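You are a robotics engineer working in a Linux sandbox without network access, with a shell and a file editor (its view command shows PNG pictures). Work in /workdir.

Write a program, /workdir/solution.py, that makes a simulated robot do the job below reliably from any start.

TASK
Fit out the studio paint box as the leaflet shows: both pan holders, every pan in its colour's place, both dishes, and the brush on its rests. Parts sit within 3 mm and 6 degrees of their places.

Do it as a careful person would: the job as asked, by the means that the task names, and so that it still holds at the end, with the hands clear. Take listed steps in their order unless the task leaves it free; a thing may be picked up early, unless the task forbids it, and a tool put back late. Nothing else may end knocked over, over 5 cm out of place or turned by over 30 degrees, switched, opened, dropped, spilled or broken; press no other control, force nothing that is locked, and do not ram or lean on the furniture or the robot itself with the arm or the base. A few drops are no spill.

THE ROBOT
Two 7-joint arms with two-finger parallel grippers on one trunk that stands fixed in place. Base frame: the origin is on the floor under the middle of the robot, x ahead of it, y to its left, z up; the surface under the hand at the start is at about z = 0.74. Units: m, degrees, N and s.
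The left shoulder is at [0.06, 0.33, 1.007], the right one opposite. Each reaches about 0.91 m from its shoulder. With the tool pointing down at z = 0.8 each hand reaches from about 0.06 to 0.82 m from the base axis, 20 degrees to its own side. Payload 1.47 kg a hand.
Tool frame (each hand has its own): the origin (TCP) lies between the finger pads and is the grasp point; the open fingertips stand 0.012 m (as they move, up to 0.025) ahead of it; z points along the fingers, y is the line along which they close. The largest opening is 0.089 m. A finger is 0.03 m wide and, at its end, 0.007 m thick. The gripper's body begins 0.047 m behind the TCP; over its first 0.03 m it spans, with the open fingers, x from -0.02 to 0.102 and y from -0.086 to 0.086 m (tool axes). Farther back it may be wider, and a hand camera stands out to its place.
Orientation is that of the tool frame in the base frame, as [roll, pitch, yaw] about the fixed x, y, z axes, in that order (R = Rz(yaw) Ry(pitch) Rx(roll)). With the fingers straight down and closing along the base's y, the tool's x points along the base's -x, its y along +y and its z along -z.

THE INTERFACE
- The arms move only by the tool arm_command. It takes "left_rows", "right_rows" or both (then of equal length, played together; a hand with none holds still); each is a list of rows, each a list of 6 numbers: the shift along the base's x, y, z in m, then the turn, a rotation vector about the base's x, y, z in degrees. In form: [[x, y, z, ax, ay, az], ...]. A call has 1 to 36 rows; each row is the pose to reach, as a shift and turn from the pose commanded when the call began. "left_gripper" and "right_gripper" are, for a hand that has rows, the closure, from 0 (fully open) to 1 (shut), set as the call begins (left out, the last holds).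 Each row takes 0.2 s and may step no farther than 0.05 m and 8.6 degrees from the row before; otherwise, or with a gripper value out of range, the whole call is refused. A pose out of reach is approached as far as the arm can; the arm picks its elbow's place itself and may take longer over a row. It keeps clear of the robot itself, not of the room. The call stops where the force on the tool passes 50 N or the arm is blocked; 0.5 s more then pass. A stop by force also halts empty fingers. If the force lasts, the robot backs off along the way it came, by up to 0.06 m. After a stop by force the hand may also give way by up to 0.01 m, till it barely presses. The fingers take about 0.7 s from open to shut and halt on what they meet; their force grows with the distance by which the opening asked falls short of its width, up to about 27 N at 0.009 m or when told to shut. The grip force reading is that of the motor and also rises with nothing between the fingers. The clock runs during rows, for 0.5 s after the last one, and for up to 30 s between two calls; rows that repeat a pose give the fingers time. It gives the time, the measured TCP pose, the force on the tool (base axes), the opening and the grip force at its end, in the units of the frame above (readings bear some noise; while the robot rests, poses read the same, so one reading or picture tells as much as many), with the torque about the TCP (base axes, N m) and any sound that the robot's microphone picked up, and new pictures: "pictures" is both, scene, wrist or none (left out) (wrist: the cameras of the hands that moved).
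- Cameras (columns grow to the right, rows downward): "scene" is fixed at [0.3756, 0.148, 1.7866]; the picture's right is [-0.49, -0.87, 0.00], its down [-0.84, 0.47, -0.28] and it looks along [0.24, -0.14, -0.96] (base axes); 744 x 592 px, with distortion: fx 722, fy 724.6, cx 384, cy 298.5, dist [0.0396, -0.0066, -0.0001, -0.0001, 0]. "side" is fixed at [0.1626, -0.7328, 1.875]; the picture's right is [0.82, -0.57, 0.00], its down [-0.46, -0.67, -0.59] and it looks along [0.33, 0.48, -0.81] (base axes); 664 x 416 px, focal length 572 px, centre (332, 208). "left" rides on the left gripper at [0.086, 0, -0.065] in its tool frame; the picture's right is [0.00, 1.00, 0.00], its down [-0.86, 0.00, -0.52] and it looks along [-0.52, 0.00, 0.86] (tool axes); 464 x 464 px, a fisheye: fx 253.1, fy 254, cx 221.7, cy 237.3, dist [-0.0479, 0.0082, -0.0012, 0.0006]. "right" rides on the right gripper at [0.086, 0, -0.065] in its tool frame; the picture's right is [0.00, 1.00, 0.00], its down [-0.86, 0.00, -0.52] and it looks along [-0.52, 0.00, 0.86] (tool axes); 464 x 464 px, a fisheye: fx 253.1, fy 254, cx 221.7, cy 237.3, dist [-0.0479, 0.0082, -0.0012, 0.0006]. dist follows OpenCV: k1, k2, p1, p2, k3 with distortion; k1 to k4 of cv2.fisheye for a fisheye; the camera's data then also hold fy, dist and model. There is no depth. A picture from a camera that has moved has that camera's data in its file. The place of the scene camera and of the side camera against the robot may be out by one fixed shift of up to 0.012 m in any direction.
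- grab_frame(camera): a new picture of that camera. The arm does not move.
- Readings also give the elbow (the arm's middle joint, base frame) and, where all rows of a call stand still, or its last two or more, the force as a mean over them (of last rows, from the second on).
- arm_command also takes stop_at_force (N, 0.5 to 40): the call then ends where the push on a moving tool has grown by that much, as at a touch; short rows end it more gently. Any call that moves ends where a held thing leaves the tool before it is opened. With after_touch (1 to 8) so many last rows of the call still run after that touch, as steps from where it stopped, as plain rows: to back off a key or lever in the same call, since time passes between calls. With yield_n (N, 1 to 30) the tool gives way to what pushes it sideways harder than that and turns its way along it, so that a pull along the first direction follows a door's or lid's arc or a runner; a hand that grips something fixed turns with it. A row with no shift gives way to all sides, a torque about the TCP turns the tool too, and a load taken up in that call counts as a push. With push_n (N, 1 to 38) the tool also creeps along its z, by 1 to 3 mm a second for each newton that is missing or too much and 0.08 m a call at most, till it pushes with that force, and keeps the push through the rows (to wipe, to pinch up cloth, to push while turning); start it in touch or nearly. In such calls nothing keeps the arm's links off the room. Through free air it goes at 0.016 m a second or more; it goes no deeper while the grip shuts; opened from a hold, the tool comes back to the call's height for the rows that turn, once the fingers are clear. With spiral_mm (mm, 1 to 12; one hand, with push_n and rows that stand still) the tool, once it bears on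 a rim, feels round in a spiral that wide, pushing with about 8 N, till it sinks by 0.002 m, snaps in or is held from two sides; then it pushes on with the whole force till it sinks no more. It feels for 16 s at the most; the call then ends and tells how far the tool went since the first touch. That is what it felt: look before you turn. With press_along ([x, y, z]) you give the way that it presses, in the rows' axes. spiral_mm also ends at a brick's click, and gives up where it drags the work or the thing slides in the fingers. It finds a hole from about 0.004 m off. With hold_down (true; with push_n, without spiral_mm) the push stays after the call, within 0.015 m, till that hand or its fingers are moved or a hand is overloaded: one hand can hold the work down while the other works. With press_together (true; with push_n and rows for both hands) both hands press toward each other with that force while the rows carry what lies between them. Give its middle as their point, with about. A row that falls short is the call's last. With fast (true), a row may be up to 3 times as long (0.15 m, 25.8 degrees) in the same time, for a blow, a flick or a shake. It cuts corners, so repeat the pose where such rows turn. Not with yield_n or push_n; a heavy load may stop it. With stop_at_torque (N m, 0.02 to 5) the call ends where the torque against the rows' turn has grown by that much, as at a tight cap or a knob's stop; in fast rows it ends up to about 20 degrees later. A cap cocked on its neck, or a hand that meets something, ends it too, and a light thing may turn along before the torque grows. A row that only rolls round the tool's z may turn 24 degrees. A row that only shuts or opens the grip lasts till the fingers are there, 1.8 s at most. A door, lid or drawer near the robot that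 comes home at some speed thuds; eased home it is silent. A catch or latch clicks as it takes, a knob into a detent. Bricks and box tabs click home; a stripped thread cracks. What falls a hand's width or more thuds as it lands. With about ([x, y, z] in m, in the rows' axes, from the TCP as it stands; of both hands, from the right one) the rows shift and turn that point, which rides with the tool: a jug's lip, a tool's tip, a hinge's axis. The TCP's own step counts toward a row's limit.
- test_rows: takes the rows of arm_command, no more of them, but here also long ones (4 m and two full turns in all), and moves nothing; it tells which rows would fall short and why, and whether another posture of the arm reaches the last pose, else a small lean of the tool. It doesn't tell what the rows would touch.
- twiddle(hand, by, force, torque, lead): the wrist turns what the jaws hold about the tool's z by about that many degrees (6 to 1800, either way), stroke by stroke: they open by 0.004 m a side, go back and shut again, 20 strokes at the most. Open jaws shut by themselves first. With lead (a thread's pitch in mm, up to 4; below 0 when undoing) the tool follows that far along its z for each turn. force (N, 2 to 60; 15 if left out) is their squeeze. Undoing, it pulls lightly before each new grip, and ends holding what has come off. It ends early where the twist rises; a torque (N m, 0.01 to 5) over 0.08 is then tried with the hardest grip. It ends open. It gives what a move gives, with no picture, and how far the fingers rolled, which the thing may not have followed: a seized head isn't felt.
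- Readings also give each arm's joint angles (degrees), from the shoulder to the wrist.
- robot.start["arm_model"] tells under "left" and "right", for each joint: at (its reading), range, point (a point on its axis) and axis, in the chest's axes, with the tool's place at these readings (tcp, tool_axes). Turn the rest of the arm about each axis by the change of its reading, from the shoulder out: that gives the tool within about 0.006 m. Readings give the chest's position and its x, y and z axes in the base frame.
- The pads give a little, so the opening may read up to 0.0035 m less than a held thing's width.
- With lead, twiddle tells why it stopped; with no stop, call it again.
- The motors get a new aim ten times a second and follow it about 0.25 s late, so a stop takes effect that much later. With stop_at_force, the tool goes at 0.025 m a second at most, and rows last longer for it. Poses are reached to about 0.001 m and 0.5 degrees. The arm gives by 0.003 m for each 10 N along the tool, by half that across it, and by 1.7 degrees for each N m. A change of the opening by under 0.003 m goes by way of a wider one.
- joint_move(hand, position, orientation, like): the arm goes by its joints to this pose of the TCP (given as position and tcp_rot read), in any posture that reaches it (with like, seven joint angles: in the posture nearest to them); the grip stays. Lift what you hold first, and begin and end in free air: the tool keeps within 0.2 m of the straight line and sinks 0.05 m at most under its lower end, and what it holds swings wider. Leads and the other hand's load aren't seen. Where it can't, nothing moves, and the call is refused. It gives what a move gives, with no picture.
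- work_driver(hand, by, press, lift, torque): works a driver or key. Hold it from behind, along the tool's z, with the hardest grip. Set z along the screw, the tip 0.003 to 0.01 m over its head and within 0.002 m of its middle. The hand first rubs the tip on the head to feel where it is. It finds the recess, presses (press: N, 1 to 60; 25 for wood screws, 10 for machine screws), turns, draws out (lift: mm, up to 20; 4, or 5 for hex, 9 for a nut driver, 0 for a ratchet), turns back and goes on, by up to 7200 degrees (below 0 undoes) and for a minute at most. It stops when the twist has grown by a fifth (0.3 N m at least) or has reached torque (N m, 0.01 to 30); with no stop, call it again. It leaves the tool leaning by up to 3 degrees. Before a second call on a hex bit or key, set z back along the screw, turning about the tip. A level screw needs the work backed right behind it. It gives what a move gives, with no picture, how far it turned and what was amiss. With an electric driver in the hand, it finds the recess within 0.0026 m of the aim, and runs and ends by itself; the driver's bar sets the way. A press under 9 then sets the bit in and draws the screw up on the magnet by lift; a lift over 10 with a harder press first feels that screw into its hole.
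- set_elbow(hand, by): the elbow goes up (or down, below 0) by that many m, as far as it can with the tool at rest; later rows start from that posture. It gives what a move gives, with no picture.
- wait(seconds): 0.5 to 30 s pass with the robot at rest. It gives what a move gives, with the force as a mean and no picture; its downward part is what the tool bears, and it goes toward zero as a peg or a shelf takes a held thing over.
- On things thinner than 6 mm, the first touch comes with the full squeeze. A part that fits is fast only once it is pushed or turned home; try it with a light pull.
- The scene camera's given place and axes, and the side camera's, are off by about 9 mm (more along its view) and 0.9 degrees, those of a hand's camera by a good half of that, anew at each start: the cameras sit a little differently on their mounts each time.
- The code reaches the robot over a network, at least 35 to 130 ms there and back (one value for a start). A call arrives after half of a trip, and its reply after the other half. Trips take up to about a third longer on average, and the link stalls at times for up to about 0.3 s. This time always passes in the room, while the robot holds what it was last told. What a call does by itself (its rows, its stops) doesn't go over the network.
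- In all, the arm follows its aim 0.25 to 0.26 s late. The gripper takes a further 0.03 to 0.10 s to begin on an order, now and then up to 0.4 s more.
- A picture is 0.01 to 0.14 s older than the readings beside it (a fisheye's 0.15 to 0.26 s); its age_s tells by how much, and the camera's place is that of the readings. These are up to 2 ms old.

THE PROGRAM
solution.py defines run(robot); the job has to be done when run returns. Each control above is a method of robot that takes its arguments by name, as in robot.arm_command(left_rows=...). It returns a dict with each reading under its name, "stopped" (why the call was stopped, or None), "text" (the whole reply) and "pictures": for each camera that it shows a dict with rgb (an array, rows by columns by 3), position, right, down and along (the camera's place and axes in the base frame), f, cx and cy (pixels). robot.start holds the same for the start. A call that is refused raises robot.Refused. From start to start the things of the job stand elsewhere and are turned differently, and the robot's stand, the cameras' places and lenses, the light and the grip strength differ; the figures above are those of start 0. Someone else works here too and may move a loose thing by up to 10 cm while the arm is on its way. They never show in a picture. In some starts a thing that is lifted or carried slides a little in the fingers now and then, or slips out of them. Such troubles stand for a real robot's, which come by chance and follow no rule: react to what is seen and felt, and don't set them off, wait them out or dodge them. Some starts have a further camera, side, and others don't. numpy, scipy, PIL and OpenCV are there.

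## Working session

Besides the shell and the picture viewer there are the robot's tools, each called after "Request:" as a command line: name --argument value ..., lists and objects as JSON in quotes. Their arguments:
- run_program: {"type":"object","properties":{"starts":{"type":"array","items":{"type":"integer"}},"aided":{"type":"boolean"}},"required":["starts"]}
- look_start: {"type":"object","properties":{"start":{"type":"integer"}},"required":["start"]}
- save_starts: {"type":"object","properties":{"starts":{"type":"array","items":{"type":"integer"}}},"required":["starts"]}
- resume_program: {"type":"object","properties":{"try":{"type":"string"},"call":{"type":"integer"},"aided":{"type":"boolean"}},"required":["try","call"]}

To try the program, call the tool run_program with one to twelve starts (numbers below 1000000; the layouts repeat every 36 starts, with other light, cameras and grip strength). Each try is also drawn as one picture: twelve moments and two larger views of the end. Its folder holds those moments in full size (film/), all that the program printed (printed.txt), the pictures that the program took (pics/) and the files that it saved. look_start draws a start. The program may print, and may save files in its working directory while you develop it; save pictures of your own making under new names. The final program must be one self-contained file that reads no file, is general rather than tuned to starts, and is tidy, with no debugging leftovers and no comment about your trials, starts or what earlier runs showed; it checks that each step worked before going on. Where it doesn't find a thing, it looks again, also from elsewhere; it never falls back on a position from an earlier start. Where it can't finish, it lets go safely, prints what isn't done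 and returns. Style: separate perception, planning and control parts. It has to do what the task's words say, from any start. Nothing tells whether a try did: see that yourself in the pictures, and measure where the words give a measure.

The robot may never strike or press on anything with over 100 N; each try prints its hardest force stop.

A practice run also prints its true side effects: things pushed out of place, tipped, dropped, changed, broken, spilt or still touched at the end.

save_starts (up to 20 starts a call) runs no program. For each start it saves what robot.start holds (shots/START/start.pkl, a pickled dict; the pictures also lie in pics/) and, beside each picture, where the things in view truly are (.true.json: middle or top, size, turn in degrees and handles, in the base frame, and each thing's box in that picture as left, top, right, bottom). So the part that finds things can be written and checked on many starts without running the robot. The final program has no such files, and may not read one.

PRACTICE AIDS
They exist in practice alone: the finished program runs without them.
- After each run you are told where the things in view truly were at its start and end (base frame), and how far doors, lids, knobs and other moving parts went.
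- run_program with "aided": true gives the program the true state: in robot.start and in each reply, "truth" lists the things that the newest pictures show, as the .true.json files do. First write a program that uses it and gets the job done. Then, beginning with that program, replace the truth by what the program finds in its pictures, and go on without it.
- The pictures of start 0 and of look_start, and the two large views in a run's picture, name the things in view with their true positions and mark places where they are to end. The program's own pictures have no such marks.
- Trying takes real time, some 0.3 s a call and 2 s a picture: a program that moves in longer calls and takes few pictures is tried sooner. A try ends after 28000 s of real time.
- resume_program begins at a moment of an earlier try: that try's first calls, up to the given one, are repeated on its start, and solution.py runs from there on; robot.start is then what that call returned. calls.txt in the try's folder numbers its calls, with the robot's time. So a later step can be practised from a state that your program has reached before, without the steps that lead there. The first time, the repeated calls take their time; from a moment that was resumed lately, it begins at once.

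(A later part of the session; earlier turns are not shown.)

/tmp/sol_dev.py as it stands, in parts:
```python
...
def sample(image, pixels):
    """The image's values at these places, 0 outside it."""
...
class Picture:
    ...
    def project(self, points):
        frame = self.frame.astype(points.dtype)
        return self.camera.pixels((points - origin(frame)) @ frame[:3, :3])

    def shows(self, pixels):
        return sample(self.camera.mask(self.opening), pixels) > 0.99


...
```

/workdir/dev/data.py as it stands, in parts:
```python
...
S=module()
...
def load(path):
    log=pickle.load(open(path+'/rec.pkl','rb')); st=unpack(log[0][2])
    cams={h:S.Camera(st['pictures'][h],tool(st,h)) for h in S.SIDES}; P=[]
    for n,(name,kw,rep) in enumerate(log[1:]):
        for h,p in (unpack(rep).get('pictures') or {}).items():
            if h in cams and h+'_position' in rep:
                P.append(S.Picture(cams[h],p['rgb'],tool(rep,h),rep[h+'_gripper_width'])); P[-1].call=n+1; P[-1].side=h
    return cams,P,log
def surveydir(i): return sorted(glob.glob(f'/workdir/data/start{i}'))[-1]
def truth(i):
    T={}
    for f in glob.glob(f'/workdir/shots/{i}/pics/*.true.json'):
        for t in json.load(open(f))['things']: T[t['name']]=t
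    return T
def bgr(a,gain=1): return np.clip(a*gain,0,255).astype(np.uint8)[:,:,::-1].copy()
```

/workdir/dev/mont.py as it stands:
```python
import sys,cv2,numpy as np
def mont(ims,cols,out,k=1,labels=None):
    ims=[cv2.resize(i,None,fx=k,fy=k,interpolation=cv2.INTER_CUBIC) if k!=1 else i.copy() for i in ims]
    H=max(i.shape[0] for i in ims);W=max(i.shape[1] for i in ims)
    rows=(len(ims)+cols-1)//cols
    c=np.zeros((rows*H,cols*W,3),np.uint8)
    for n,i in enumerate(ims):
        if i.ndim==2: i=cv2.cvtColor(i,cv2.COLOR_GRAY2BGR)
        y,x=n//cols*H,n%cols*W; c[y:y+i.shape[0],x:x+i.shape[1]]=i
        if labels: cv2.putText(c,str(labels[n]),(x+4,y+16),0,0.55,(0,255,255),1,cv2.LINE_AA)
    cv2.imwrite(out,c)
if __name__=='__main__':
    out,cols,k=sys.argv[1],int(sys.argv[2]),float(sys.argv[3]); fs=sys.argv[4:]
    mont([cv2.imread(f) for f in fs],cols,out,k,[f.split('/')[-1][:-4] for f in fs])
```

View /workdir/v/a.png

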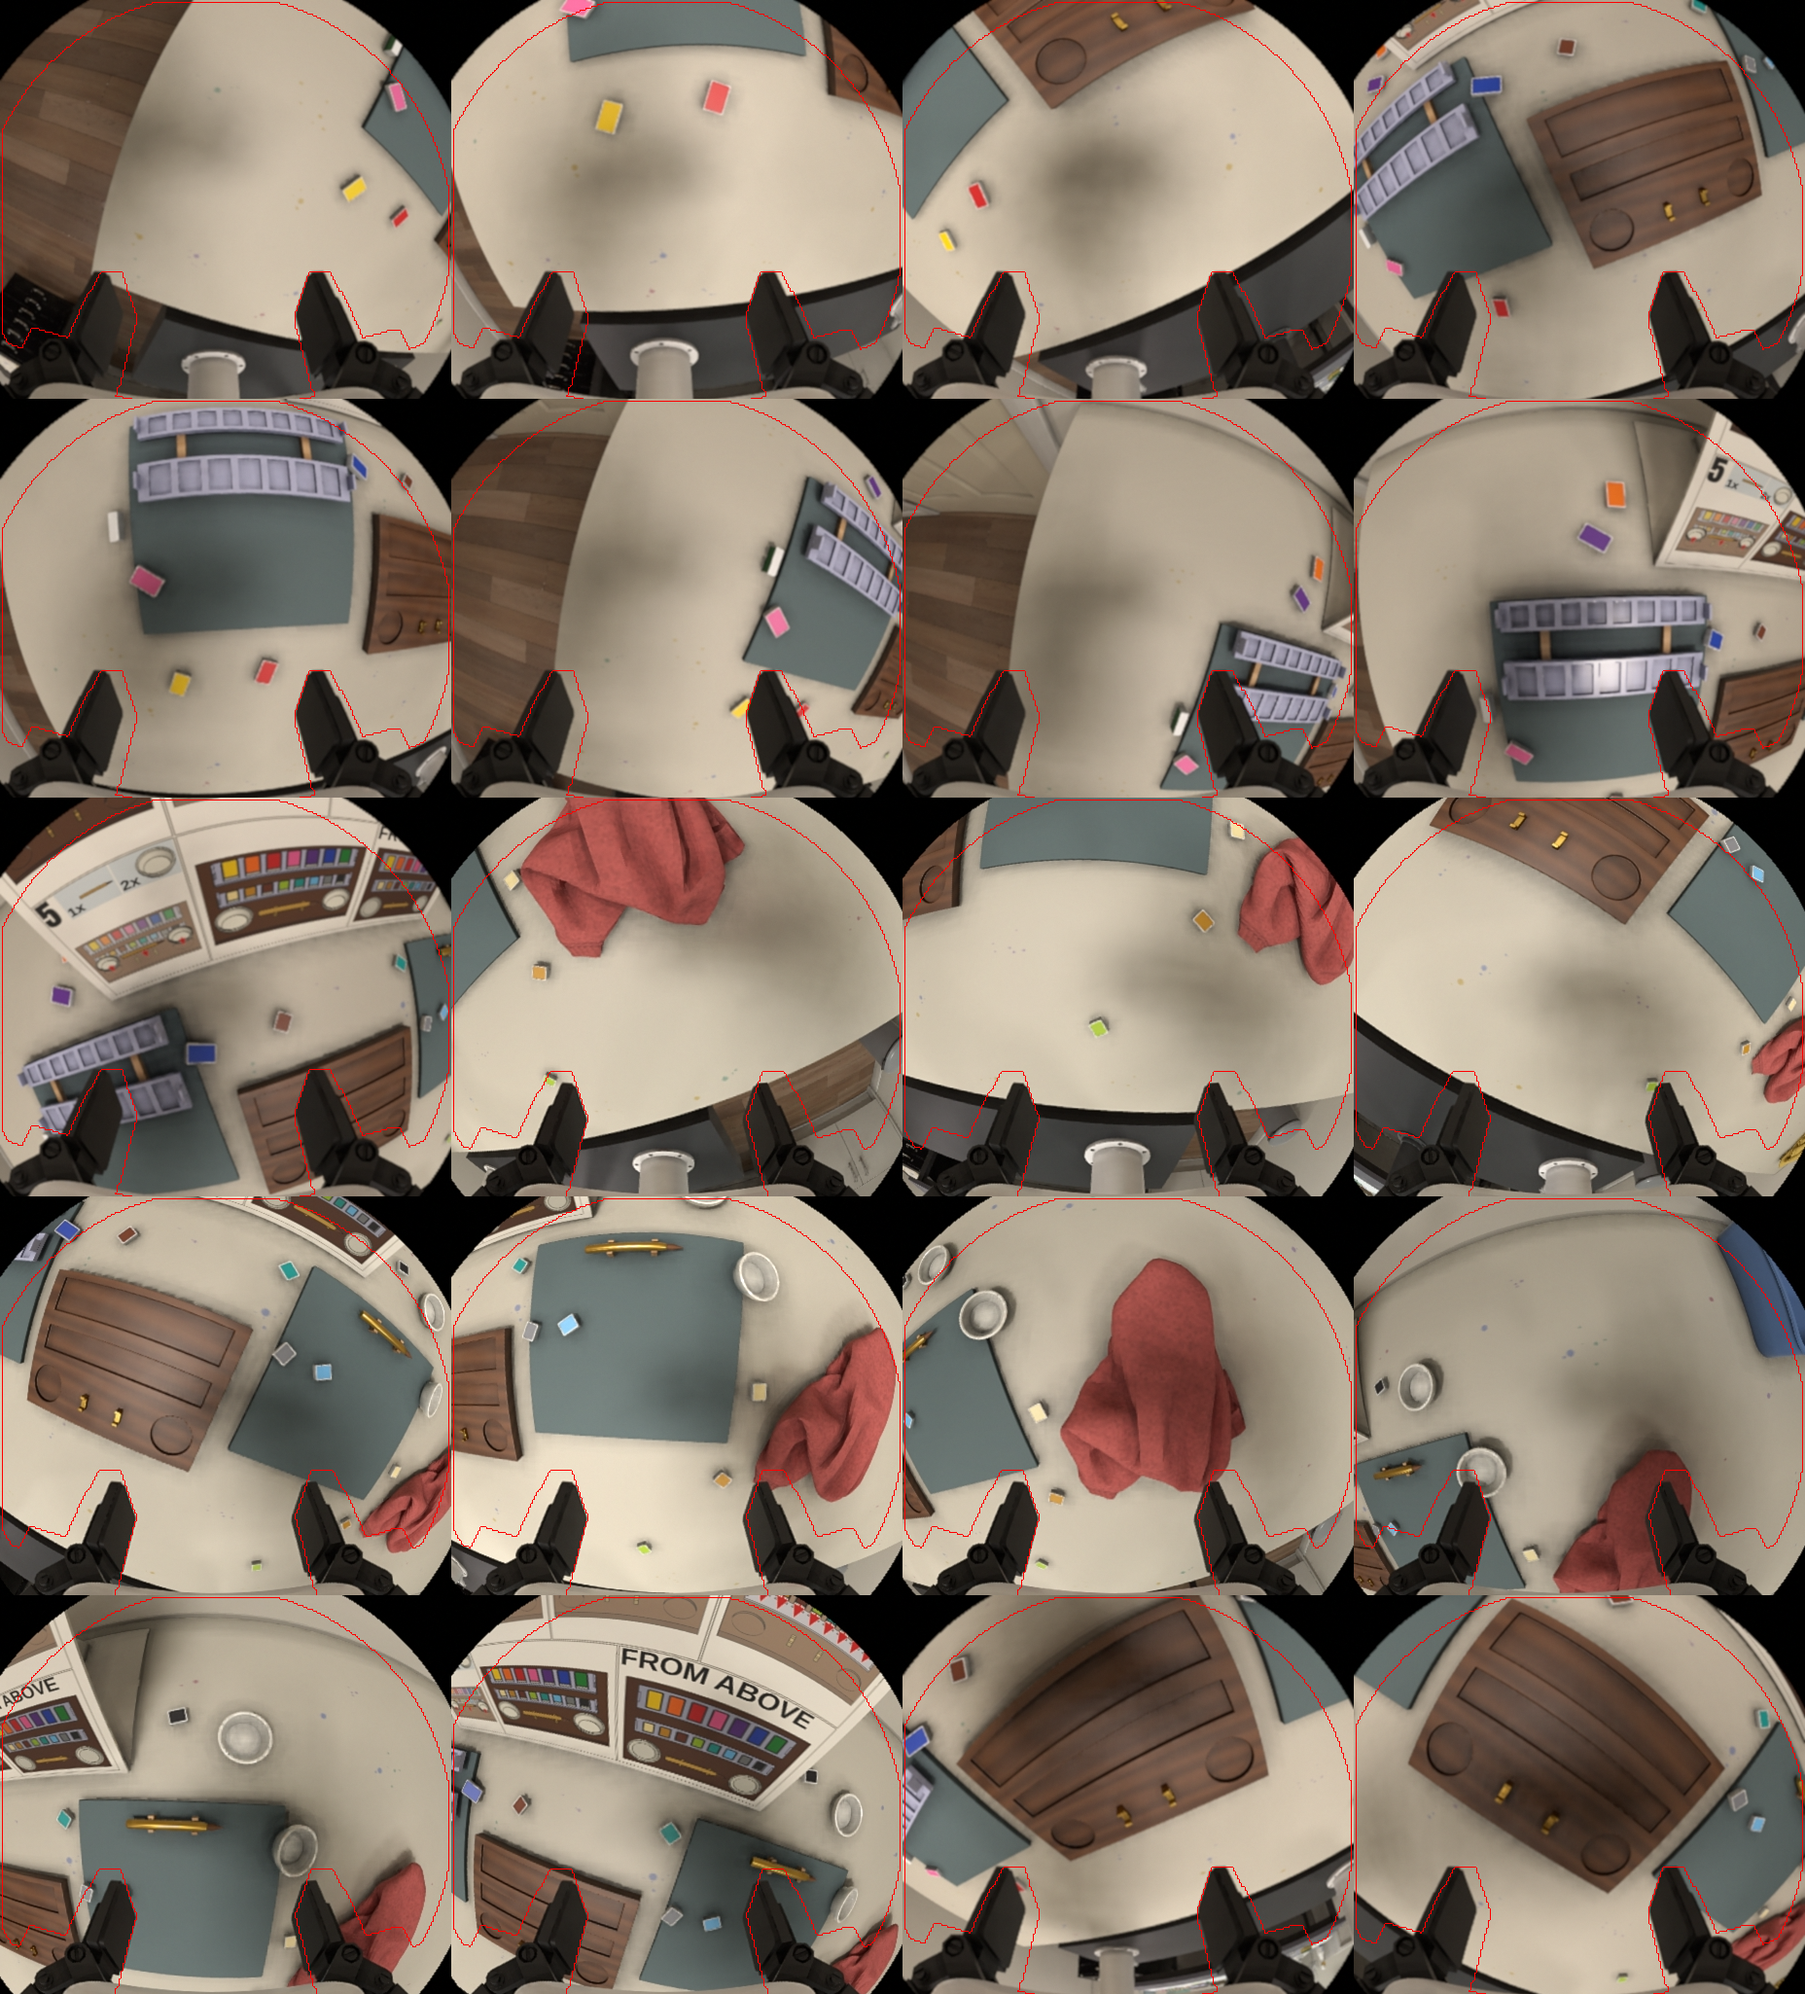

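```bash
cd /workdir; sed -i '/print(np.round(origin(tool), 2)/d' dev/collect.py; cat src/00_head.py src/10_hand.py src/20_camera.py src/30_reach.py src/40_control.py dev/collect.py dev/hook.py > solution.py
```

```text
(no output)
```

Request:
run_program --starts '[0,3,4,6,7,9,11,16,19,22,26,29]' --aided true

```text
start 0: the program ran to its end; ended at 100 s after 65 calls; force stops 0; side effects: none; picture: runs/008_start0/film.png
truly, at the start (base frame, m): studio paint box middle [0.571, -0.046, 0.755], turned -93.0 degrees; full pan holder middle [0.728, 0.212, 0.77], turned -90.0 degrees; yellow full pan middle [0.866, 0.236, 0.745], turned -59.0 degrees; orange full pan middle [0.498, 0.241, 0.745], turned -38.0 degrees; red full pan middle [0.698, -0.073, 0.745], turned -17.0 degrees; pink full pan middle [0.678, 0.176, 0.754], turned 105.0 degrees; purple full pan middle [0.741, 0.387, 0.745], turned -47.0 degrees; blue full pan middle [0.497, 0.382, 0.745], turned -136.0 degrees; green full pan middle [0.532, 0.305, 0.745], turned -59.0 degrees; half pan holder middle [0.79, 0.212, 0.77], turned -90.0 degrees; cream half pan middle [0.737, -0.411, 0.754], turned 92.0 degrees; gold half pan middle [0.768, -0.091, 0.745], turned -87.0 degrees; brown half pan middle [0.739, 0.033, 0.745], turned 18.0 degrees; green half pan middle [0.727, -0.206, 0.754], turned -19.0 degrees; teal half pan middle [0.558, -0.216, 0.749], turned 118.0 degrees; blue half pan middle [0.696, -0.457, 0.745], turned -144.0 degrees
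truly, at the end (base frame, m): studio paint box middle [0.571, -0.046, 0.755], turned -93.0 degrees; full pan holder middle [0.728, 0.212, 0.77], turned -90.0 degrees; yellow full pan middle [0.866, 0.236, 0.745], turned -59.0 degrees; orange full pan middle [0.498, 0.241, 0.745], turned -38.0 degrees; red full pan middle [0.698, -0.073, 0.745], turned -17.0 degrees; pink full pan middle [0.678, 0.176, 0.754], turned 105.0 degrees; purple full pan middle [0.741, 0.387, 0.745], turned -47.0 degrees; blue full pan middle [0.497, 0.382, 0.745], turned -136.0 degrees; green full pan middle [0.532, 0.305, 0.745], turned -59.0 degrees; half pan holder middle [0.79, 0.212, 0.77], turned -90.0 degrees; cream half pan middle [0.737, -0.411, 0.754], turned 92.0 degrees; gold half pan middle [0.768, -0.091, 0.745], turned -87.0 degrees; brown half pan middle [0.739, 0.033, 0.745], turned 18.0 degrees; green half pan middle [0.727, -0.206, 0.754], turned -19.0 degrees; teal half pan middle [0.558, -0.216, 0.749], turned 118.0 degrees; blue half pan middle [0.696, -0.457, 0.745], turned -144.0 degrees
calls 66 real 80s cpu 1s

start 3: the program ran to its end; ended at 103 s after 65 calls; force stops 0; side effects: none; picture: runs/008_start3/film.png
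truly, at the start (base frame, m): studio paint box middle [0.57, 0.0, 0.755], turned -90.0 degrees; full pan holder middle [0.678, 0.262, 0.77], turned -90.0 degrees; yellow full pan middle [0.624, 0.368, 0.754], turned -23.0 degrees; orange full pan middle [0.61, 0.132, 0.749], turned 95.0 degrees; red full pan middle [0.398, 0.198, 0.745], turned 177.0 degrees; pink full pan middle [0.345, 0.362, 0.745], turned -9.0 degrees; purple full pan middle [0.719, 0.105, 0.745], turned 91.0 degrees; blue full pan middle [0.397, 0.273, 0.745], turned 32.0 degrees; green full pan middle [0.64, 0.319, 0.754], turned -167.0 degrees; half pan holder middle [0.74, 0.262, 0.77], turned -90.0 degrees; cream half pan middle [0.692, -0.04, 0.745], turned -148.0 degrees; gold half pan middle [0.44, -0.167, 0.745], turned -87.0 degrees; brown half pan middle [0.745, -0.025, 0.745], turned 115.0 degrees; green half pan middle [0.835, -0.309, 0.745], turned -114.0 degrees; teal half pan middle [0.735, -0.17, 0.754], turned 158.0 degrees; blue half pan middle [0.499, -0.369, 0.745], turned 73.0 degrees
truly, at the end (base frame, m): studio paint box middle [0.57, 0.0, 0.755], turned -90.0 degrees; full pan holder middle [0.678, 0.262, 0.77], turned -90.0 degrees; yellow full pan middle [0.624, 0.368, 0.754], turned -23.0 degrees; orange full pan middle [0.61, 0.132, 0.749], turned 95.0 degrees; red full pan middle [0.398, 0.198, 0.745], turned 177.0 degrees; pink full pan middle [0.345, 0.362, 0.745], turned -9.0 degrees; purple full pan middle [0.719, 0.105, 0.745], turned 91.0 degrees; blue full pan middle [0.397, 0.273, 0.745], turned 32.0 degrees; green full pan middle [0.64, 0.319, 0.754], turned -167.0 degrees; half pan holder middle [0.74, 0.262, 0.77], turned -90.0 degrees; cream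 half pan middle [0.692, -0.04, 0.745], turned -148.0 degrees; gold half pan middle [0.44, -0.167, 0.745], turned -87.0 degrees; brown half pan middle [0.745, -0.025, 0.745], turned 115.0 degrees; green half pan middle [0.835, -0.309, 0.745], turned -114.0 degrees; teal half pan middle [0.735, -0.17, 0.754], turned 158.0 degrees; blue half pan middle [0.499, -0.369, 0.745], turned 73.0 degrees
calls 66 real 78s cpu 1s

start 4: the program ran to its end; ended at 101 s after 65 calls; force stops 0; side effects: none; picture: runs/008_start4/film.png
truly, at the start (base frame, m): studio paint box middle [0.469, -0.078, 0.755], turned -178.0 degrees; full pan holder middle [0.728, 0.212, 0.77], turned -90.0 degrees; yellow full pan middle [0.731, 0.357, 0.745], turned -88.0 degrees; orange full pan middle [0.69, 0.313, 0.754], turned 160.0 degrees; red full pan middle [0.922, 0.228, 0.745], turned -131.0 degrees; pink full pan middle [0.671, 0.172, 0.754], turned 1.0 degrees; purple full pan middle [0.652, 0.099, 0.754], turned 79.0 degrees; blue full pan middle [0.776, -0.041, 0.745], turned -47.0 degrees; green full pan middle [0.607, 0.372, 0.745], turned -176.0 degrees; half pan holder middle [0.79, 0.212, 0.77], turned -90.0 degrees; cream half pan middle [0.491, -0.245, 0.745], turned 58.0 degrees; gold half pan middle [0.743, -0.185, 0.748], turned -90.0 degrees; brown half pan middle [0.738, -0.14, 0.745], turned 117.0 degrees; green half pan middle [0.446, -0.461, 0.745], turned 22.0 degrees; teal half pan middle [0.79, -0.235, 0.754], turned 33.0 degrees; blue half pan middle [0.666, -0.246, 0.754], turned -114.0 degrees
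truly, at the end (base frame, m): studio paint box middle [0.469, -0.078, 0.755], turned -178.0 degrees; full pan holder middle [0.728, 0.212, 0.77], turned -90.0 degrees; yellow full pan middle [0.731, 0.357, 0.745], turned -88.0 degrees; orange full pan middle [0.69, 0.313, 0.754], turned 160.0 degrees; red full pan middle [0.922, 0.228, 0.745], turned -131.0 degrees; pink full pan middle [0.671, 0.172, 0.754], turned 1.0 degrees; purple full pan middle [0.652, 0.099, 0.754], turned 79.0 degrees; blue full pan middle [0.776, -0.041, 0.745], turned -47.0 degrees; green full pan middle [0.607, 0.372, 0.745], turned -176.0 degrees; half pan holder middle [0.79, 0.212, 0.77], turned -90.0 degrees; cream half pan middle [0.491, -0.245, 0.745], turned 58.0 degrees; gold half pan middle [0.743, -0.185, 0.748], turned -90.0 degrees; brown half pan middle [0.738, -0.14, 0.745], turned 117.0 degrees; green half pan middle [0.446, -0.461, 0.745], turned 22.0 degrees; teal half pan middle [0.79, -0.235, 0.754], turned 33.0 degrees; blue half pan middle [0.666, -0.246, 0.754], turned -114.0 degrees
calls 66 real 81s cpu 1s

start 6: the program ran to its end; ended at 104 s after 65 calls; force stops 0; side effects: none; picture: runs/008_start6/film.png
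truly, at the start (base frame, m): studio paint box middle [0.555, -0.003, 0.755], turned -91.0 degrees; full pan holder middle [0.678, 0.262, 0.77], turned -90.0 degrees; yellow full pan middle [0.831, 0.334, 0.745], turned 72.0 degrees; orange full pan middle [0.628, 0.272, 0.754], turned -133.0 degrees; red full pan middle [0.47, 0.304, 0.745], turned -126.0 degrees; pink full pan middle [0.714, 0.297, 0.754], turned 152.0 degrees; purple full pan middle [0.772, 0.256, 0.745], turned -84.0 degrees; blue full pan middle [0.453, 0.372, 0.745], turned -27.0 degrees; green full pan middle [0.482, 0.204, 0.745], turned -84.0 degrees; half pan holder middle [0.74, 0.262, 0.77], turned -90.0 degrees; cream half pan middle [0.724, -0.117, 0.745], turned -139.0 degrees; gold half pan middle [0.774, -0.281, 0.745], turned 137.0 degrees; brown half pan middle [0.674, -0.162, 0.754], turned 124.0 degrees; green half pan middle [0.532, -0.237, 0.754], turned -166.0 degrees; teal half pan middle [0.429, -0.392, 0.745], turned 134.0 degrees; blue half pan middle [0.704, 0.085, 0.745], turned -8.0 degrees
truly, at the end (base frame, m): studio paint box middle [0.555, -0.003, 0.755], turned -91.0 degrees; full pan holder middle [0.678, 0.262, 0.77], turned -90.0 degrees; yellow full pan middle [0.831, 0.334, 0.745], turned 72.0 degrees; orange full pan middle [0.628, 0.272, 0.754], turned -133.0 degrees; red full pan middle [0.47, 0.304, 0.745], turned -126.0 degrees; pink full pan middle [0.714, 0.297, 0.754], turned 152.0 degrees; purple full pan middle [0.772, 0.256, 0.745], turned -84.0 degrees; blue full pan middle [0.453, 0.372, 0.745], turned -27.0 degrees; green full pan middle [0.482, 0.204, 0.745], turned -84.0 degrees; half pan holder middle [0.74, 0.262, 0.77], turned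 -90.0 degrees; cream half pan middle [0.724, -0.117, 0.745], turned -139.0 degrees; gold half pan middle [0.774, -0.281, 0.745], turned 137.0 degrees; brown half pan middle [0.674, -0.162, 0.754], turned 124.0 degrees; green half pan middle [0.532, -0.237, 0.754], turned -166.0 degrees; teal half pan middle [0.429, -0.392, 0.745], turned 134.0 degrees; blue half pan middle [0.704, 0.085, 0.745], turned -8.0 degrees
calls 66 real 80s cpu 1s

start 7: the program ran to its end; ended at 102 s after 65 calls; force stops 0; side effects: none; picture: runs/008_start7/film.png
truly, at the start (base frame, m): studio paint box middle [0.606, 0.053, 0.755], turned -177.0 degrees; full pan holder middle [0.728, 0.312, 0.77], turned -90.0 degrees; yellow full pan middle [0.596, 0.284, 0.754], turned 60.0 degrees; orange full pan middle [0.69, 0.396, 0.754], turned -95.0 degrees; red full pan middle [0.682, 0.495, 0.745], turned -176.0 degrees; pink full pan middle [0.443, 0.303, 0.745], turned -97.0 degrees; purple full pan middle [0.729, 0.438, 0.75], turned 45.0 degrees; blue full pan middle [0.722, 0.181, 0.745], turned 93.0 degrees; green full pan middle [0.542, 0.486, 0.745], turned -169.0 degrees; half pan holder middle [0.79, 0.312, 0.77], turned -90.0 degrees; cream half pan middle [0.537, -0.164, 0.745], turned 60.0 degrees; gold half pan middle [0.796, -0.312, 0.754], turned 90.0 degrees; brown half pan middle [0.698, -0.078, 0.745], turned -101.0 degrees; green half pan middle [0.6, -0.223, 0.754], turned -111.0 degrees; teal half pan middle [0.611, -0.323, 0.754], turned 45.0 degrees; blue half pan middle [0.671, -0.197, 0.754], turned -176.0 degrees
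truly, at the end (base frame, m): studio paint box middle [0.606, 0.053, 0.755], turned -177.0 degrees; full pan holder middle [0.728, 0.312, 0.77], turned -90.0 degrees; yellow full pan middle [0.596, 0.284, 0.754], turned 60.0 degrees; orange full pan middle [0.69, 0.396, 0.754], turned -95.0 degrees; red full pan middle [0.682, 0.495, 0.745], turned -176.0 degrees; pink full pan middle [0.443, 0.303, 0.745], turned -97.0 degrees; purple full pan middle [0.729, 0.438, 0.75], turned 45.0 degrees; blue full pan middle [0.722, 0.181, 0.745], turned 93.0 degrees; green full pan middle [0.542, 0.486, 0.745], turned -169.0 degrees; half pan holder middle [0.79, 0.312, 0.77], turned -90.0 degrees; cream half pan middle [0.537, -0.164, 0.745], turned 60.0 degrees; gold half pan middle [0.796, -0.312, 0.754], turned 90.0 degrees; brown half pan middle [0.698, -0.078, 0.745], turned -101.0 degrees; green half pan middle [0.6, -0.223, 0.754], turned -111.0 degrees; teal half pan middle [0.611, -0.323, 0.754], turned 45.0 degrees; blue half pan middle [0.671, -0.197, 0.754], turned -176.0 degrees
calls 66 real 79s cpu 1s

start 9: the program ran to its end; ended at 100 s after 65 calls; force stops 0; side effects: none; picture: runs/008_start9/film.png
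truly, at the start (base frame, m): studio paint box middle [0.505, -0.059, 0.755], turned 167.0 degrees; full pan holder middle [0.678, 0.212, 0.77], turned -90.0 degrees; yellow full pan middle [0.388, 0.234, 0.745], turned -47.0 degrees; red full pan middle [0.836, 0.225, 0.745], turned 121.0 degrees; pink full pan middle [0.521, 0.129, 0.752], turned 91.0 degrees; purple full pan middle [0.642, 0.389, 0.745], turned 161.0 degrees; blue full pan middle [0.475, 0.31, 0.745], turned 110.0 degrees; green full pan middle [0.735, -0.075, 0.745], turned -1.0 degrees; half pan holder middle [0.743, 0.212, 0.77], turned -91.0 degrees; cream half pan middle [0.727, -0.155, 0.745], turned 61.0 degrees; gold half pan middle [0.64, -0.438, 0.745], turned 92.0 degrees; brown half pan middle [0.668, -0.002, 0.745], turned -25.0 degrees; green half pan middle [0.601, -0.254, 0.754], turned 162.0 degrees; teal half pan middle [0.726, -0.441, 0.749], turned 166.0 degrees; blue half pan middle [0.421, -0.357, 0.745], turned -106.0 degrees; grey half pan middle [0.765, -0.389, 0.745], turned 9.0 degrees
truly, at the end (base frame, m): studio paint box middle [0.505, -0.059, 0.755], turned 167.0 degrees; full pan holder middle [0.678, 0.212, 0.77], turned -90.0 degrees; yellow full pan middle [0.388, 0.234, 0.745], turned -47.0 degrees; red full pan middle [0.836, 0.225, 0.745], turned 121.0 degrees; pink full pan middle [0.521, 0.129, 0.752], turned 91.0 degrees; purple full pan middle [0.642, 0.389, 0.745], turned 161.0 degrees; blue full pan middle [0.475, 0.31, 0.745], turned 110.0 degrees; green full pan middle [0.735, -0.075, 0.745], turned -1.0 degrees; half pan holder middle [0.743, 0.212, 0.77], turned -91.0 degrees; cream half pan middle [0.727, -0.155, 0.745], turned 61.0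 degrees; gold half pan middle [0.64, -0.438, 0.745], turned 92.0 degrees; brown half pan middle [0.668, -0.002, 0.745], turned -25.0 degrees; green half pan middle [0.601, -0.254, 0.754], turned 162.0 degrees; teal half pan middle [0.726, -0.441, 0.749], turned 166.0 degrees; blue half pan middle [0.421, -0.357, 0.745], turned -106.0 degrees; grey half pan middle [0.765, -0.389, 0.745], turned 9.0 degrees
calls 66 real 81s cpu 1s

start 11: the program ran to its end; ended at 98 s after 65 calls; force stops 0; side effects: none; picture: runs/008_start11/film.png
truly, at the start (base frame, m): studio paint box middle [0.615, -0.064, 0.755], turned -91.0 degrees; full pan holder middle [0.728, 0.212, 0.77], turned -90.0 degrees; yellow full pan middle [0.431, 0.107, 0.745], turned 7.0 degrees; orange full pan middle [0.873, 0.237, 0.745], turned -140.0 degrees; red full pan middle [0.654, 0.387, 0.745], turned -159.0 degrees; pink full pan middle [0.475, 0.341, 0.745], turned 116.0 degrees; purple full pan middle [0.466, 0.173, 0.745], turned -61.0 degrees; blue full pan middle [0.733, 0.082, 0.749], turned 139.0 degrees; green full pan middle [0.65, 0.093, 0.752], turned 6.0 degrees; half pan holder middle [0.79, 0.212, 0.77], turned -90.0 degrees; cream half pan middle [0.714, -0.296, 0.754], turned -120.0 degrees; gold half pan middle [0.627, -0.306, 0.754], turned -128.0 degrees; brown half pan middle [0.667, -0.281, 0.754], turned -55.0 degrees; green half pan middle [0.773, -0.413, 0.754], turned 146.0 degrees; teal half pan middle [0.794, -0.163, 0.745], turned 93.0 degrees; blue half pan middle [0.754, -0.127, 0.745], turned 65.0 degrees
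truly, at the end (base frame, m): studio paint box middle [0.615, -0.064, 0.755], turned -91.0 degrees; full pan holder middle [0.728, 0.212, 0.77], turned -90.0 degrees; yellow full pan middle [0.431, 0.107, 0.745], turned 7.0 degrees; orange full pan middle [0.873, 0.237, 0.745], turned -140.0 degrees; red full pan middle [0.654, 0.387, 0.745], turned -159.0 degrees; pink full pan middle [0.475, 0.341, 0.745], turned 116.0 degrees; purple full pan middle [0.466, 0.173, 0.745], turned -61.0 degrees; blue full pan middle [0.733, 0.082, 0.749], turned 139.0 degrees; green full pan middle [0.65, 0.093, 0.752], turned 6.0 degrees; half pan holder middle [0.79, 0.212, 0.77], turned -90.0 degrees; cream half pan middle [0.714, -0.296, 0.754], turned -120.0 degrees; gold half pan middle [0.627, -0.306, 0.754], turned -128.0 degrees; brown half pan middle [0.667, -0.281, 0.754], turned -55.0 degrees; green half pan middle [0.773, -0.413, 0.754], turned 146.0 degrees; teal half pan middle [0.794, -0.163, 0.745], turned 93.0 degrees; blue half pan middle [0.754, -0.127, 0.745], turned 65.0 degrees
calls 66 real 76s cpu 1s

start 16: the program ran to its end; ended at 97 s after 65 calls; force stops 0; side effects: none; picture: runs/008_start16/film.png
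truly, at the start (base frame, m): studio paint box middle [0.62, -0.1, 0.755], turned -90.0 degrees; full pan holder middle [0.728, 0.162, 0.77], turned -90.0 degrees; yellow full pan middle [0.677, 0.292, 0.749], turned -86.0 degrees; orange full pan middle [0.497, 0.059, 0.745], turned -178.0 degrees; red full pan middle [0.653, 0.224, 0.754], turned 15.0 degrees; pink full pan middle [0.518, 0.259, 0.745], turned -178.0 degrees; purple full pan middle [0.597, 0.029, 0.749], turned -104.0 degrees; blue full pan middle [0.78, -0.001, 0.745], turned 151.0 degrees; green full pan middle [0.664, 0.324, 0.745], turned -62.0 degrees; half pan holder middle [0.79, 0.162, 0.77], turned -90.0 degrees; cream half pan middle [0.72, -0.45, 0.754], turned -140.0 degrees; gold half pan middle [0.586, -0.266, 0.754], turned 10.0 degrees; brown half pan middle [0.565, -0.35, 0.745], turned 165.0 degrees; green half pan middle [0.682, -0.413, 0.754], turned -116.0 degrees; teal half pan middle [0.77, -0.486, 0.754], turned 49.0 degrees; blue half pan middle [0.782, -0.121, 0.745], turned -43.0 degrees
truly, at the end (base frame, m): studio paint box middle [0.62, -0.1, 0.755], turned -90.0 degrees; full pan holder middle [0.728, 0.162, 0.77], turned -90.0 degrees; yellow full pan middle [0.677, 0.292, 0.749], turned -86.0 degrees; orange full pan middle [0.497, 0.059, 0.745], turned -178.0 degrees; red full pan middle [0.653, 0.224, 0.754], turned 15.0 degrees; pink full pan middle [0.518, 0.259, 0.745], turned -178.0 degrees; purple full pan middle [0.597, 0.029, 0.749], turned -104.0 degrees; blue full pan middle [0.78, -0.001, 0.745], turned 151.0 degrees; green full pan middle [0.664, 0.324, 0.745], turned -62.0 degrees; half pan holder middle [0.79, 0.162, 0.77], turned -90.0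 degrees; cream half pan middle [0.72, -0.45, 0.754], turned -140.0 degrees; gold half pan middle [0.586, -0.266, 0.754], turned 10.0 degrees; brown half pan middle [0.565, -0.35, 0.745], turned 165.0 degrees; green half pan middle [0.682, -0.413, 0.754], turned -116.0 degrees; teal half pan middle [0.77, -0.486, 0.754], turned 49.0 degrees; blue half pan middle [0.782, -0.121, 0.745], turned -43.0 degrees
calls 66 real 77s cpu 1s

start 19: the program ran to its end; ended at 101 s after 65 calls; force stops 0; side effects: none; picture: runs/008_start19/film.png
truly, at the start (base frame, m): studio paint box middle [0.554, 0.105, 0.755], turned -91.0 degrees; full pan holder middle [0.678, 0.362, 0.77], turned -90.0 degrees; yellow full pan middle [0.801, 0.431, 0.745], turned -115.0 degrees; orange full pan middle [0.442, 0.559, 0.745], turned -57.0 degrees; red full pan middle [0.458, 0.314, 0.745], turned -95.0 degrees; pink full pan middle [0.645, 0.322, 0.754], turned 88.0 degrees; purple full pan middle [0.741, 0.477, 0.754], turned -61.0 degrees; blue full pan middle [0.492, 0.262, 0.745], turned 1.0 degrees; green full pan middle [0.738, 0.199, 0.745], turned -146.0 degrees; half pan holder middle [0.74, 0.362, 0.77], turned -90.0 degrees; cream half pan middle [0.669, -0.145, 0.754], turned 121.0 degrees; gold half pan middle [0.745, -0.069, 0.754], turned -130.0 degrees; brown half pan middle [0.772, -0.233, 0.745], turned -18.0 degrees; green half pan middle [0.391, -0.124, 0.745], turned 136.0 degrees; teal half pan middle [0.6, -0.208, 0.754], turned 98.0 degrees; blue half pan middle [0.698, -0.064, 0.754], turned -116.0 degrees
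truly, at the end (base frame, m): studio paint box middle [0.554, 0.105, 0.755], turned -91.0 degrees; full pan holder middle [0.678, 0.362, 0.77], turned -90.0 degrees; yellow full pan middle [0.801, 0.431, 0.745], turned -115.0 degrees; orange full pan middle [0.442, 0.559, 0.745], turned -57.0 degrees; red full pan middle [0.458, 0.314, 0.745], turned -95.0 degrees; pink full pan middle [0.645, 0.322, 0.754], turned 88.0 degrees; purple full pan middle [0.741, 0.477, 0.754], turned -61.0 degrees; blue full pan middle [0.492, 0.262, 0.745], turned 1.0 degrees; green full pan middle [0.738, 0.199, 0.745], turned -146.0 degrees; half pan holder middle [0.74, 0.362, 0.77], turned -90.0 degrees; cream half pan middle [0.669, -0.145, 0.754], turned 121.0 degrees; gold half pan middle [0.745, -0.069, 0.754], turned -130.0 degrees; brown half pan middle [0.772, -0.233, 0.745], turned -18.0 degrees; green half pan middle [0.391, -0.124, 0.745], turned 136.0 degrees; teal half pan middle [0.6, -0.208, 0.754], turned 98.0 degrees; blue half pan middle [0.698, -0.064, 0.754], turned -116.0 degrees
calls 66 real 81s cpu 1s

start 22: the program ran to its end; ended at 105 s after 65 calls; force stops 0; side effects: none; picture: runs/008_start22/film.png
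truly, at the start (base frame, m): studio paint box middle [0.482, 0.016, 0.755], turned -4.0 degrees; full pan holder middle [0.678, 0.262, 0.77], turned -90.0 degrees; yellow full pan middle [0.699, 0.132, 0.749], turned 93.0 degrees; orange full pan middle [0.641, 0.373, 0.754], turned -104.0 degrees; red full pan middle [0.642, 0.032, 0.745], turned 90.0 degrees; pink full pan middle [0.725, 0.07, 0.745], turned 116.0 degrees; purple full pan middle [0.561, 0.227, 0.754], turned -11.0 degrees; blue full pan middle [0.48, 0.244, 0.745], turned 38.0 degrees; green full pan middle [0.824, 0.318, 0.745], turned 9.0 degrees; half pan holder middle [0.74, 0.262, 0.77], turned -90.0 degrees; cream half pan middle [0.673, -0.081, 0.745], turned 124.0 degrees; gold half pan middle [0.765, -0.235, 0.749], turned 78.0 degrees; brown half pan middle [0.415, -0.402, 0.745], turned 29.0 degrees; green half pan middle [0.572, -0.237, 0.754], turned -71.0 degrees; teal half pan middle [0.638, -0.156, 0.754], turned -92.0 degrees; blue half pan middle [0.64, -0.214, 0.754], turned -93.0 degrees
truly, at the end (base frame, m): studio paint box middle [0.482, 0.016, 0.755], turned -4.0 degrees; full pan holder middle [0.678, 0.262, 0.77], turned -90.0 degrees; yellow full pan middle [0.699, 0.132, 0.749], turned 93.0 degrees; orange full pan middle [0.641, 0.373, 0.754], turned -104.0 degrees; red full pan middle [0.642, 0.032, 0.745], turned 90.0 degrees; pink full pan middle [0.725, 0.07, 0.745], turned 116.0 degrees; purple full pan middle [0.561, 0.227, 0.754], turned -11.0 degrees; blue full pan middle [0.48, 0.244, 0.745], turned 38.0 degrees; green full pan middle [0.824, 0.318, 0.745], turned 9.0 degrees; half pan holder middle [0.74, 0.262, 0.77], turned -90.0 degrees; cream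 half pan middle [0.673, -0.081, 0.745], turned 124.0 degrees; gold half pan middle [0.765, -0.235, 0.749], turned 78.0 degrees; brown half pan middle [0.415, -0.402, 0.745], turned 29.0 degrees; green half pan middle [0.572, -0.237, 0.754], turned -71.0 degrees; teal half pan middle [0.638, -0.156, 0.754], turned -92.0 degrees; blue half pan middle [0.64, -0.214, 0.754], turned -93.0 degrees
calls 66 real 83s cpu 1s

start 26: the program ran to its end; ended at 105 s after 65 calls; force stops 0; side effects: none; picture: runs/008_start26/film.png
truly, at the start (base frame, m): studio paint box middle [0.62, -0.05, 0.755], turned 95.0 degrees; full pan holder middle [0.678, 0.212, 0.77], turned -90.0 degrees; yellow full pan middle [0.866, 0.221, 0.745], turned 48.0 degrees; orange full pan middle [0.473, 0.1, 0.745], turned -149.0 degrees; red full pan middle [0.408, 0.174, 0.745], turned 113.0 degrees; pink full pan middle [0.525, 0.331, 0.753], turned 47.0 degrees; purple full pan middle [0.668, 0.337, 0.75], turned -39.0 degrees; blue full pan middle [0.439, -0.083, 0.745], turned 119.0 degrees; green full pan middle [0.632, 0.114, 0.754], turned 14.0 degrees; half pan holder middle [0.74, 0.212, 0.77], turned -90.0 degrees; cream half pan middle [0.673, -0.424, 0.754], turned -178.0 degrees; gold half pan middle [0.63, -0.314, 0.754], turned -23.0 degrees; brown half pan middle [0.571, -0.261, 0.754], turned -14.0 degrees; green half pan middle [0.355, -0.29, 0.745], turned -103.0 degrees; teal half pan middle [0.845, -0.303, 0.745], turned -126.0 degrees; blue half pan middle [0.569, -0.463, 0.745], turned 154.0 degrees
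truly, at the end (base frame, m): studio paint box middle [0.62, -0.05, 0.755], turned 95.0 degrees; full pan holder middle [0.678, 0.212, 0.77], turned -90.0 degrees; yellow full pan middle [0.866, 0.221, 0.745], turned 48.0 degrees; orange full pan middle [0.473, 0.1, 0.745], turned -149.0 degrees; red full pan middle [0.408, 0.174, 0.745], turned 113.0 degrees; pink full pan middle [0.525, 0.331, 0.753], turned 47.0 degrees; purple full pan middle [0.668, 0.337, 0.75], turned -39.0 degrees; blue full pan middle [0.439, -0.083, 0.745], turned 119.0 degrees; green full pan middle [0.632, 0.114, 0.754], turned 14.0 degrees; half pan holder middle [0.74, 0.212, 0.77], turned -90.0 degrees; cream half pan middle [0.673, -0.424, 0.754], turned -178.0 degrees; gold half pan middle [0.63, -0.314, 0.754], turned -23.0 degrees; brown half pan middle [0.571, -0.261, 0.754], turned -14.0 degrees; green half pan middle [0.355, -0.29, 0.745], turned -103.0 degrees; teal half pan middle [0.845, -0.303, 0.745], turned -126.0 degrees; blue half pan middle [0.569, -0.463, 0.745], turned 154.0 degrees
calls 66 real 82s cpu 1s

start 29: the program ran to its end; ended at 103 s after 65 calls; force stops 0; side effects: none; picture: runs/008_start29/film.png
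truly, at the start (base frame, m): studio paint box middle [0.57, -0.05, 0.755], turned -90.0 degrees; full pan holder middle [0.677, 0.212, 0.77], turned -90.0 degrees; yellow full pan middle [0.546, 0.108, 0.754], turned -17.0 degrees; orange full pan middle [0.658, 0.372, 0.745], turned 34.0 degrees; red full pan middle [0.743, 0.082, 0.749], turned -97.0 degrees; pink full pan middle [0.573, 0.178, 0.754], turned -160.0 degrees; purple full pan middle [0.457, 0.356, 0.745], turned 59.0 degrees; blue full pan middle [0.414, 0.227, 0.745], turned 15.0 degrees; green full pan middle [0.645, 0.143, 0.754], turned 82.0 degrees; half pan holder middle [0.74, 0.212, 0.77], turned -90.0 degrees; cream half pan middle [0.512, -0.335, 0.745], turned -80.0 degrees; gold half pan middle [0.705, 0.035, 0.745], turned 112.0 degrees; brown half pan middle [0.599, -0.456, 0.745], turned -79.0 degrees; green half pan middle [0.473, -0.267, 0.745], turned 90.0 degrees; teal half pan middle [0.57, -0.251, 0.754], turned 114.0 degrees; blue half pan middle [0.709, -0.159, 0.745], turned -54.0 degrees
truly, at the end (base frame, m): studio paint box middle [0.57, -0.05, 0.755], turned -90.0 degrees; full pan holder middle [0.677, 0.212, 0.77], turned -90.0 degrees; yellow full pan middle [0.546, 0.108, 0.754], turned -17.0 degrees; orange full pan middle [0.658, 0.372, 0.745], turned 34.0 degrees; red full pan middle [0.743, 0.082, 0.749], turned -97.0 degrees; pink full pan middle [0.573, 0.178, 0.754], turned -160.0 degrees; purple full pan middle [0.457, 0.356, 0.745], turned 59.0 degrees; blue full pan middle [0.414, 0.227, 0.745], turned 15.0 degrees; green full pan middle [0.645, 0.143, 0.754], turned 82.0 degrees; half pan holder middle [0.74, 0.212, 0.77], turned -90.0 degrees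; cream half pan middle [0.512, -0.335, 0.745], turned -80.0 degrees; gold half pan middle [0.705, 0.035, 0.745], turned 112.0 degrees; brown half pan middle [0.599, -0.456, 0.745], turned -79.0 degrees; green half pan middle [0.473, -0.267, 0.745], turned 90.0 degrees; teal half pan middle [0.57, -0.251, 0.754], turned 114.0 degrees; blue half pan middle [0.709, -0.159, 0.745], turned -54.0 degrees
calls 66 real 82s cpu 1s
```

```bash
cd /workdir; for i in 0 3 4 6 7 9 11 16 19 22 26 29; do mkdir -p data/start$i; cp runs/008_start$i/rec.pkl data/start$i; done
cat > dev/t1.py <<'E'
from data import *
def mosaic(P,z,res=0.002,x=(0.15,1.05),y=(-0.7,0.7)):
    X,Y=np.meshgrid(np.arange(x[1],x[0],-res),np.arange(y[1],y[0],-res),indexing='ij')
    pts=np.stack([X,Y,0*X+z],-1).astype(np.float32); acc=0; W=1e-9
    for p in P:
        uv=p.project(pts); d=p.eye-pts; r=np.linalg.norm(d,axis=-1)
        w=p.shows(uv)*(d[...,2]/r**2/4)**6
        acc=acc+S.sample(p.image,uv)*w[...,None]; W=W+w
    return acc/W[...,None]
if __name__=='__main__':
    ims=[]
    for i in (9,6,19,4,29,26):
        cams,P,log=load(surveydir(i)); ims.append(bgr(mosaic(P,0.75)))
    mont(ims,2,'/workdir/v/a.png',1.25)
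E
cd dev; time python3 t1.py
```

```text
real	0m8.807s
user	0m7.502s
sys	0m0.761s
```

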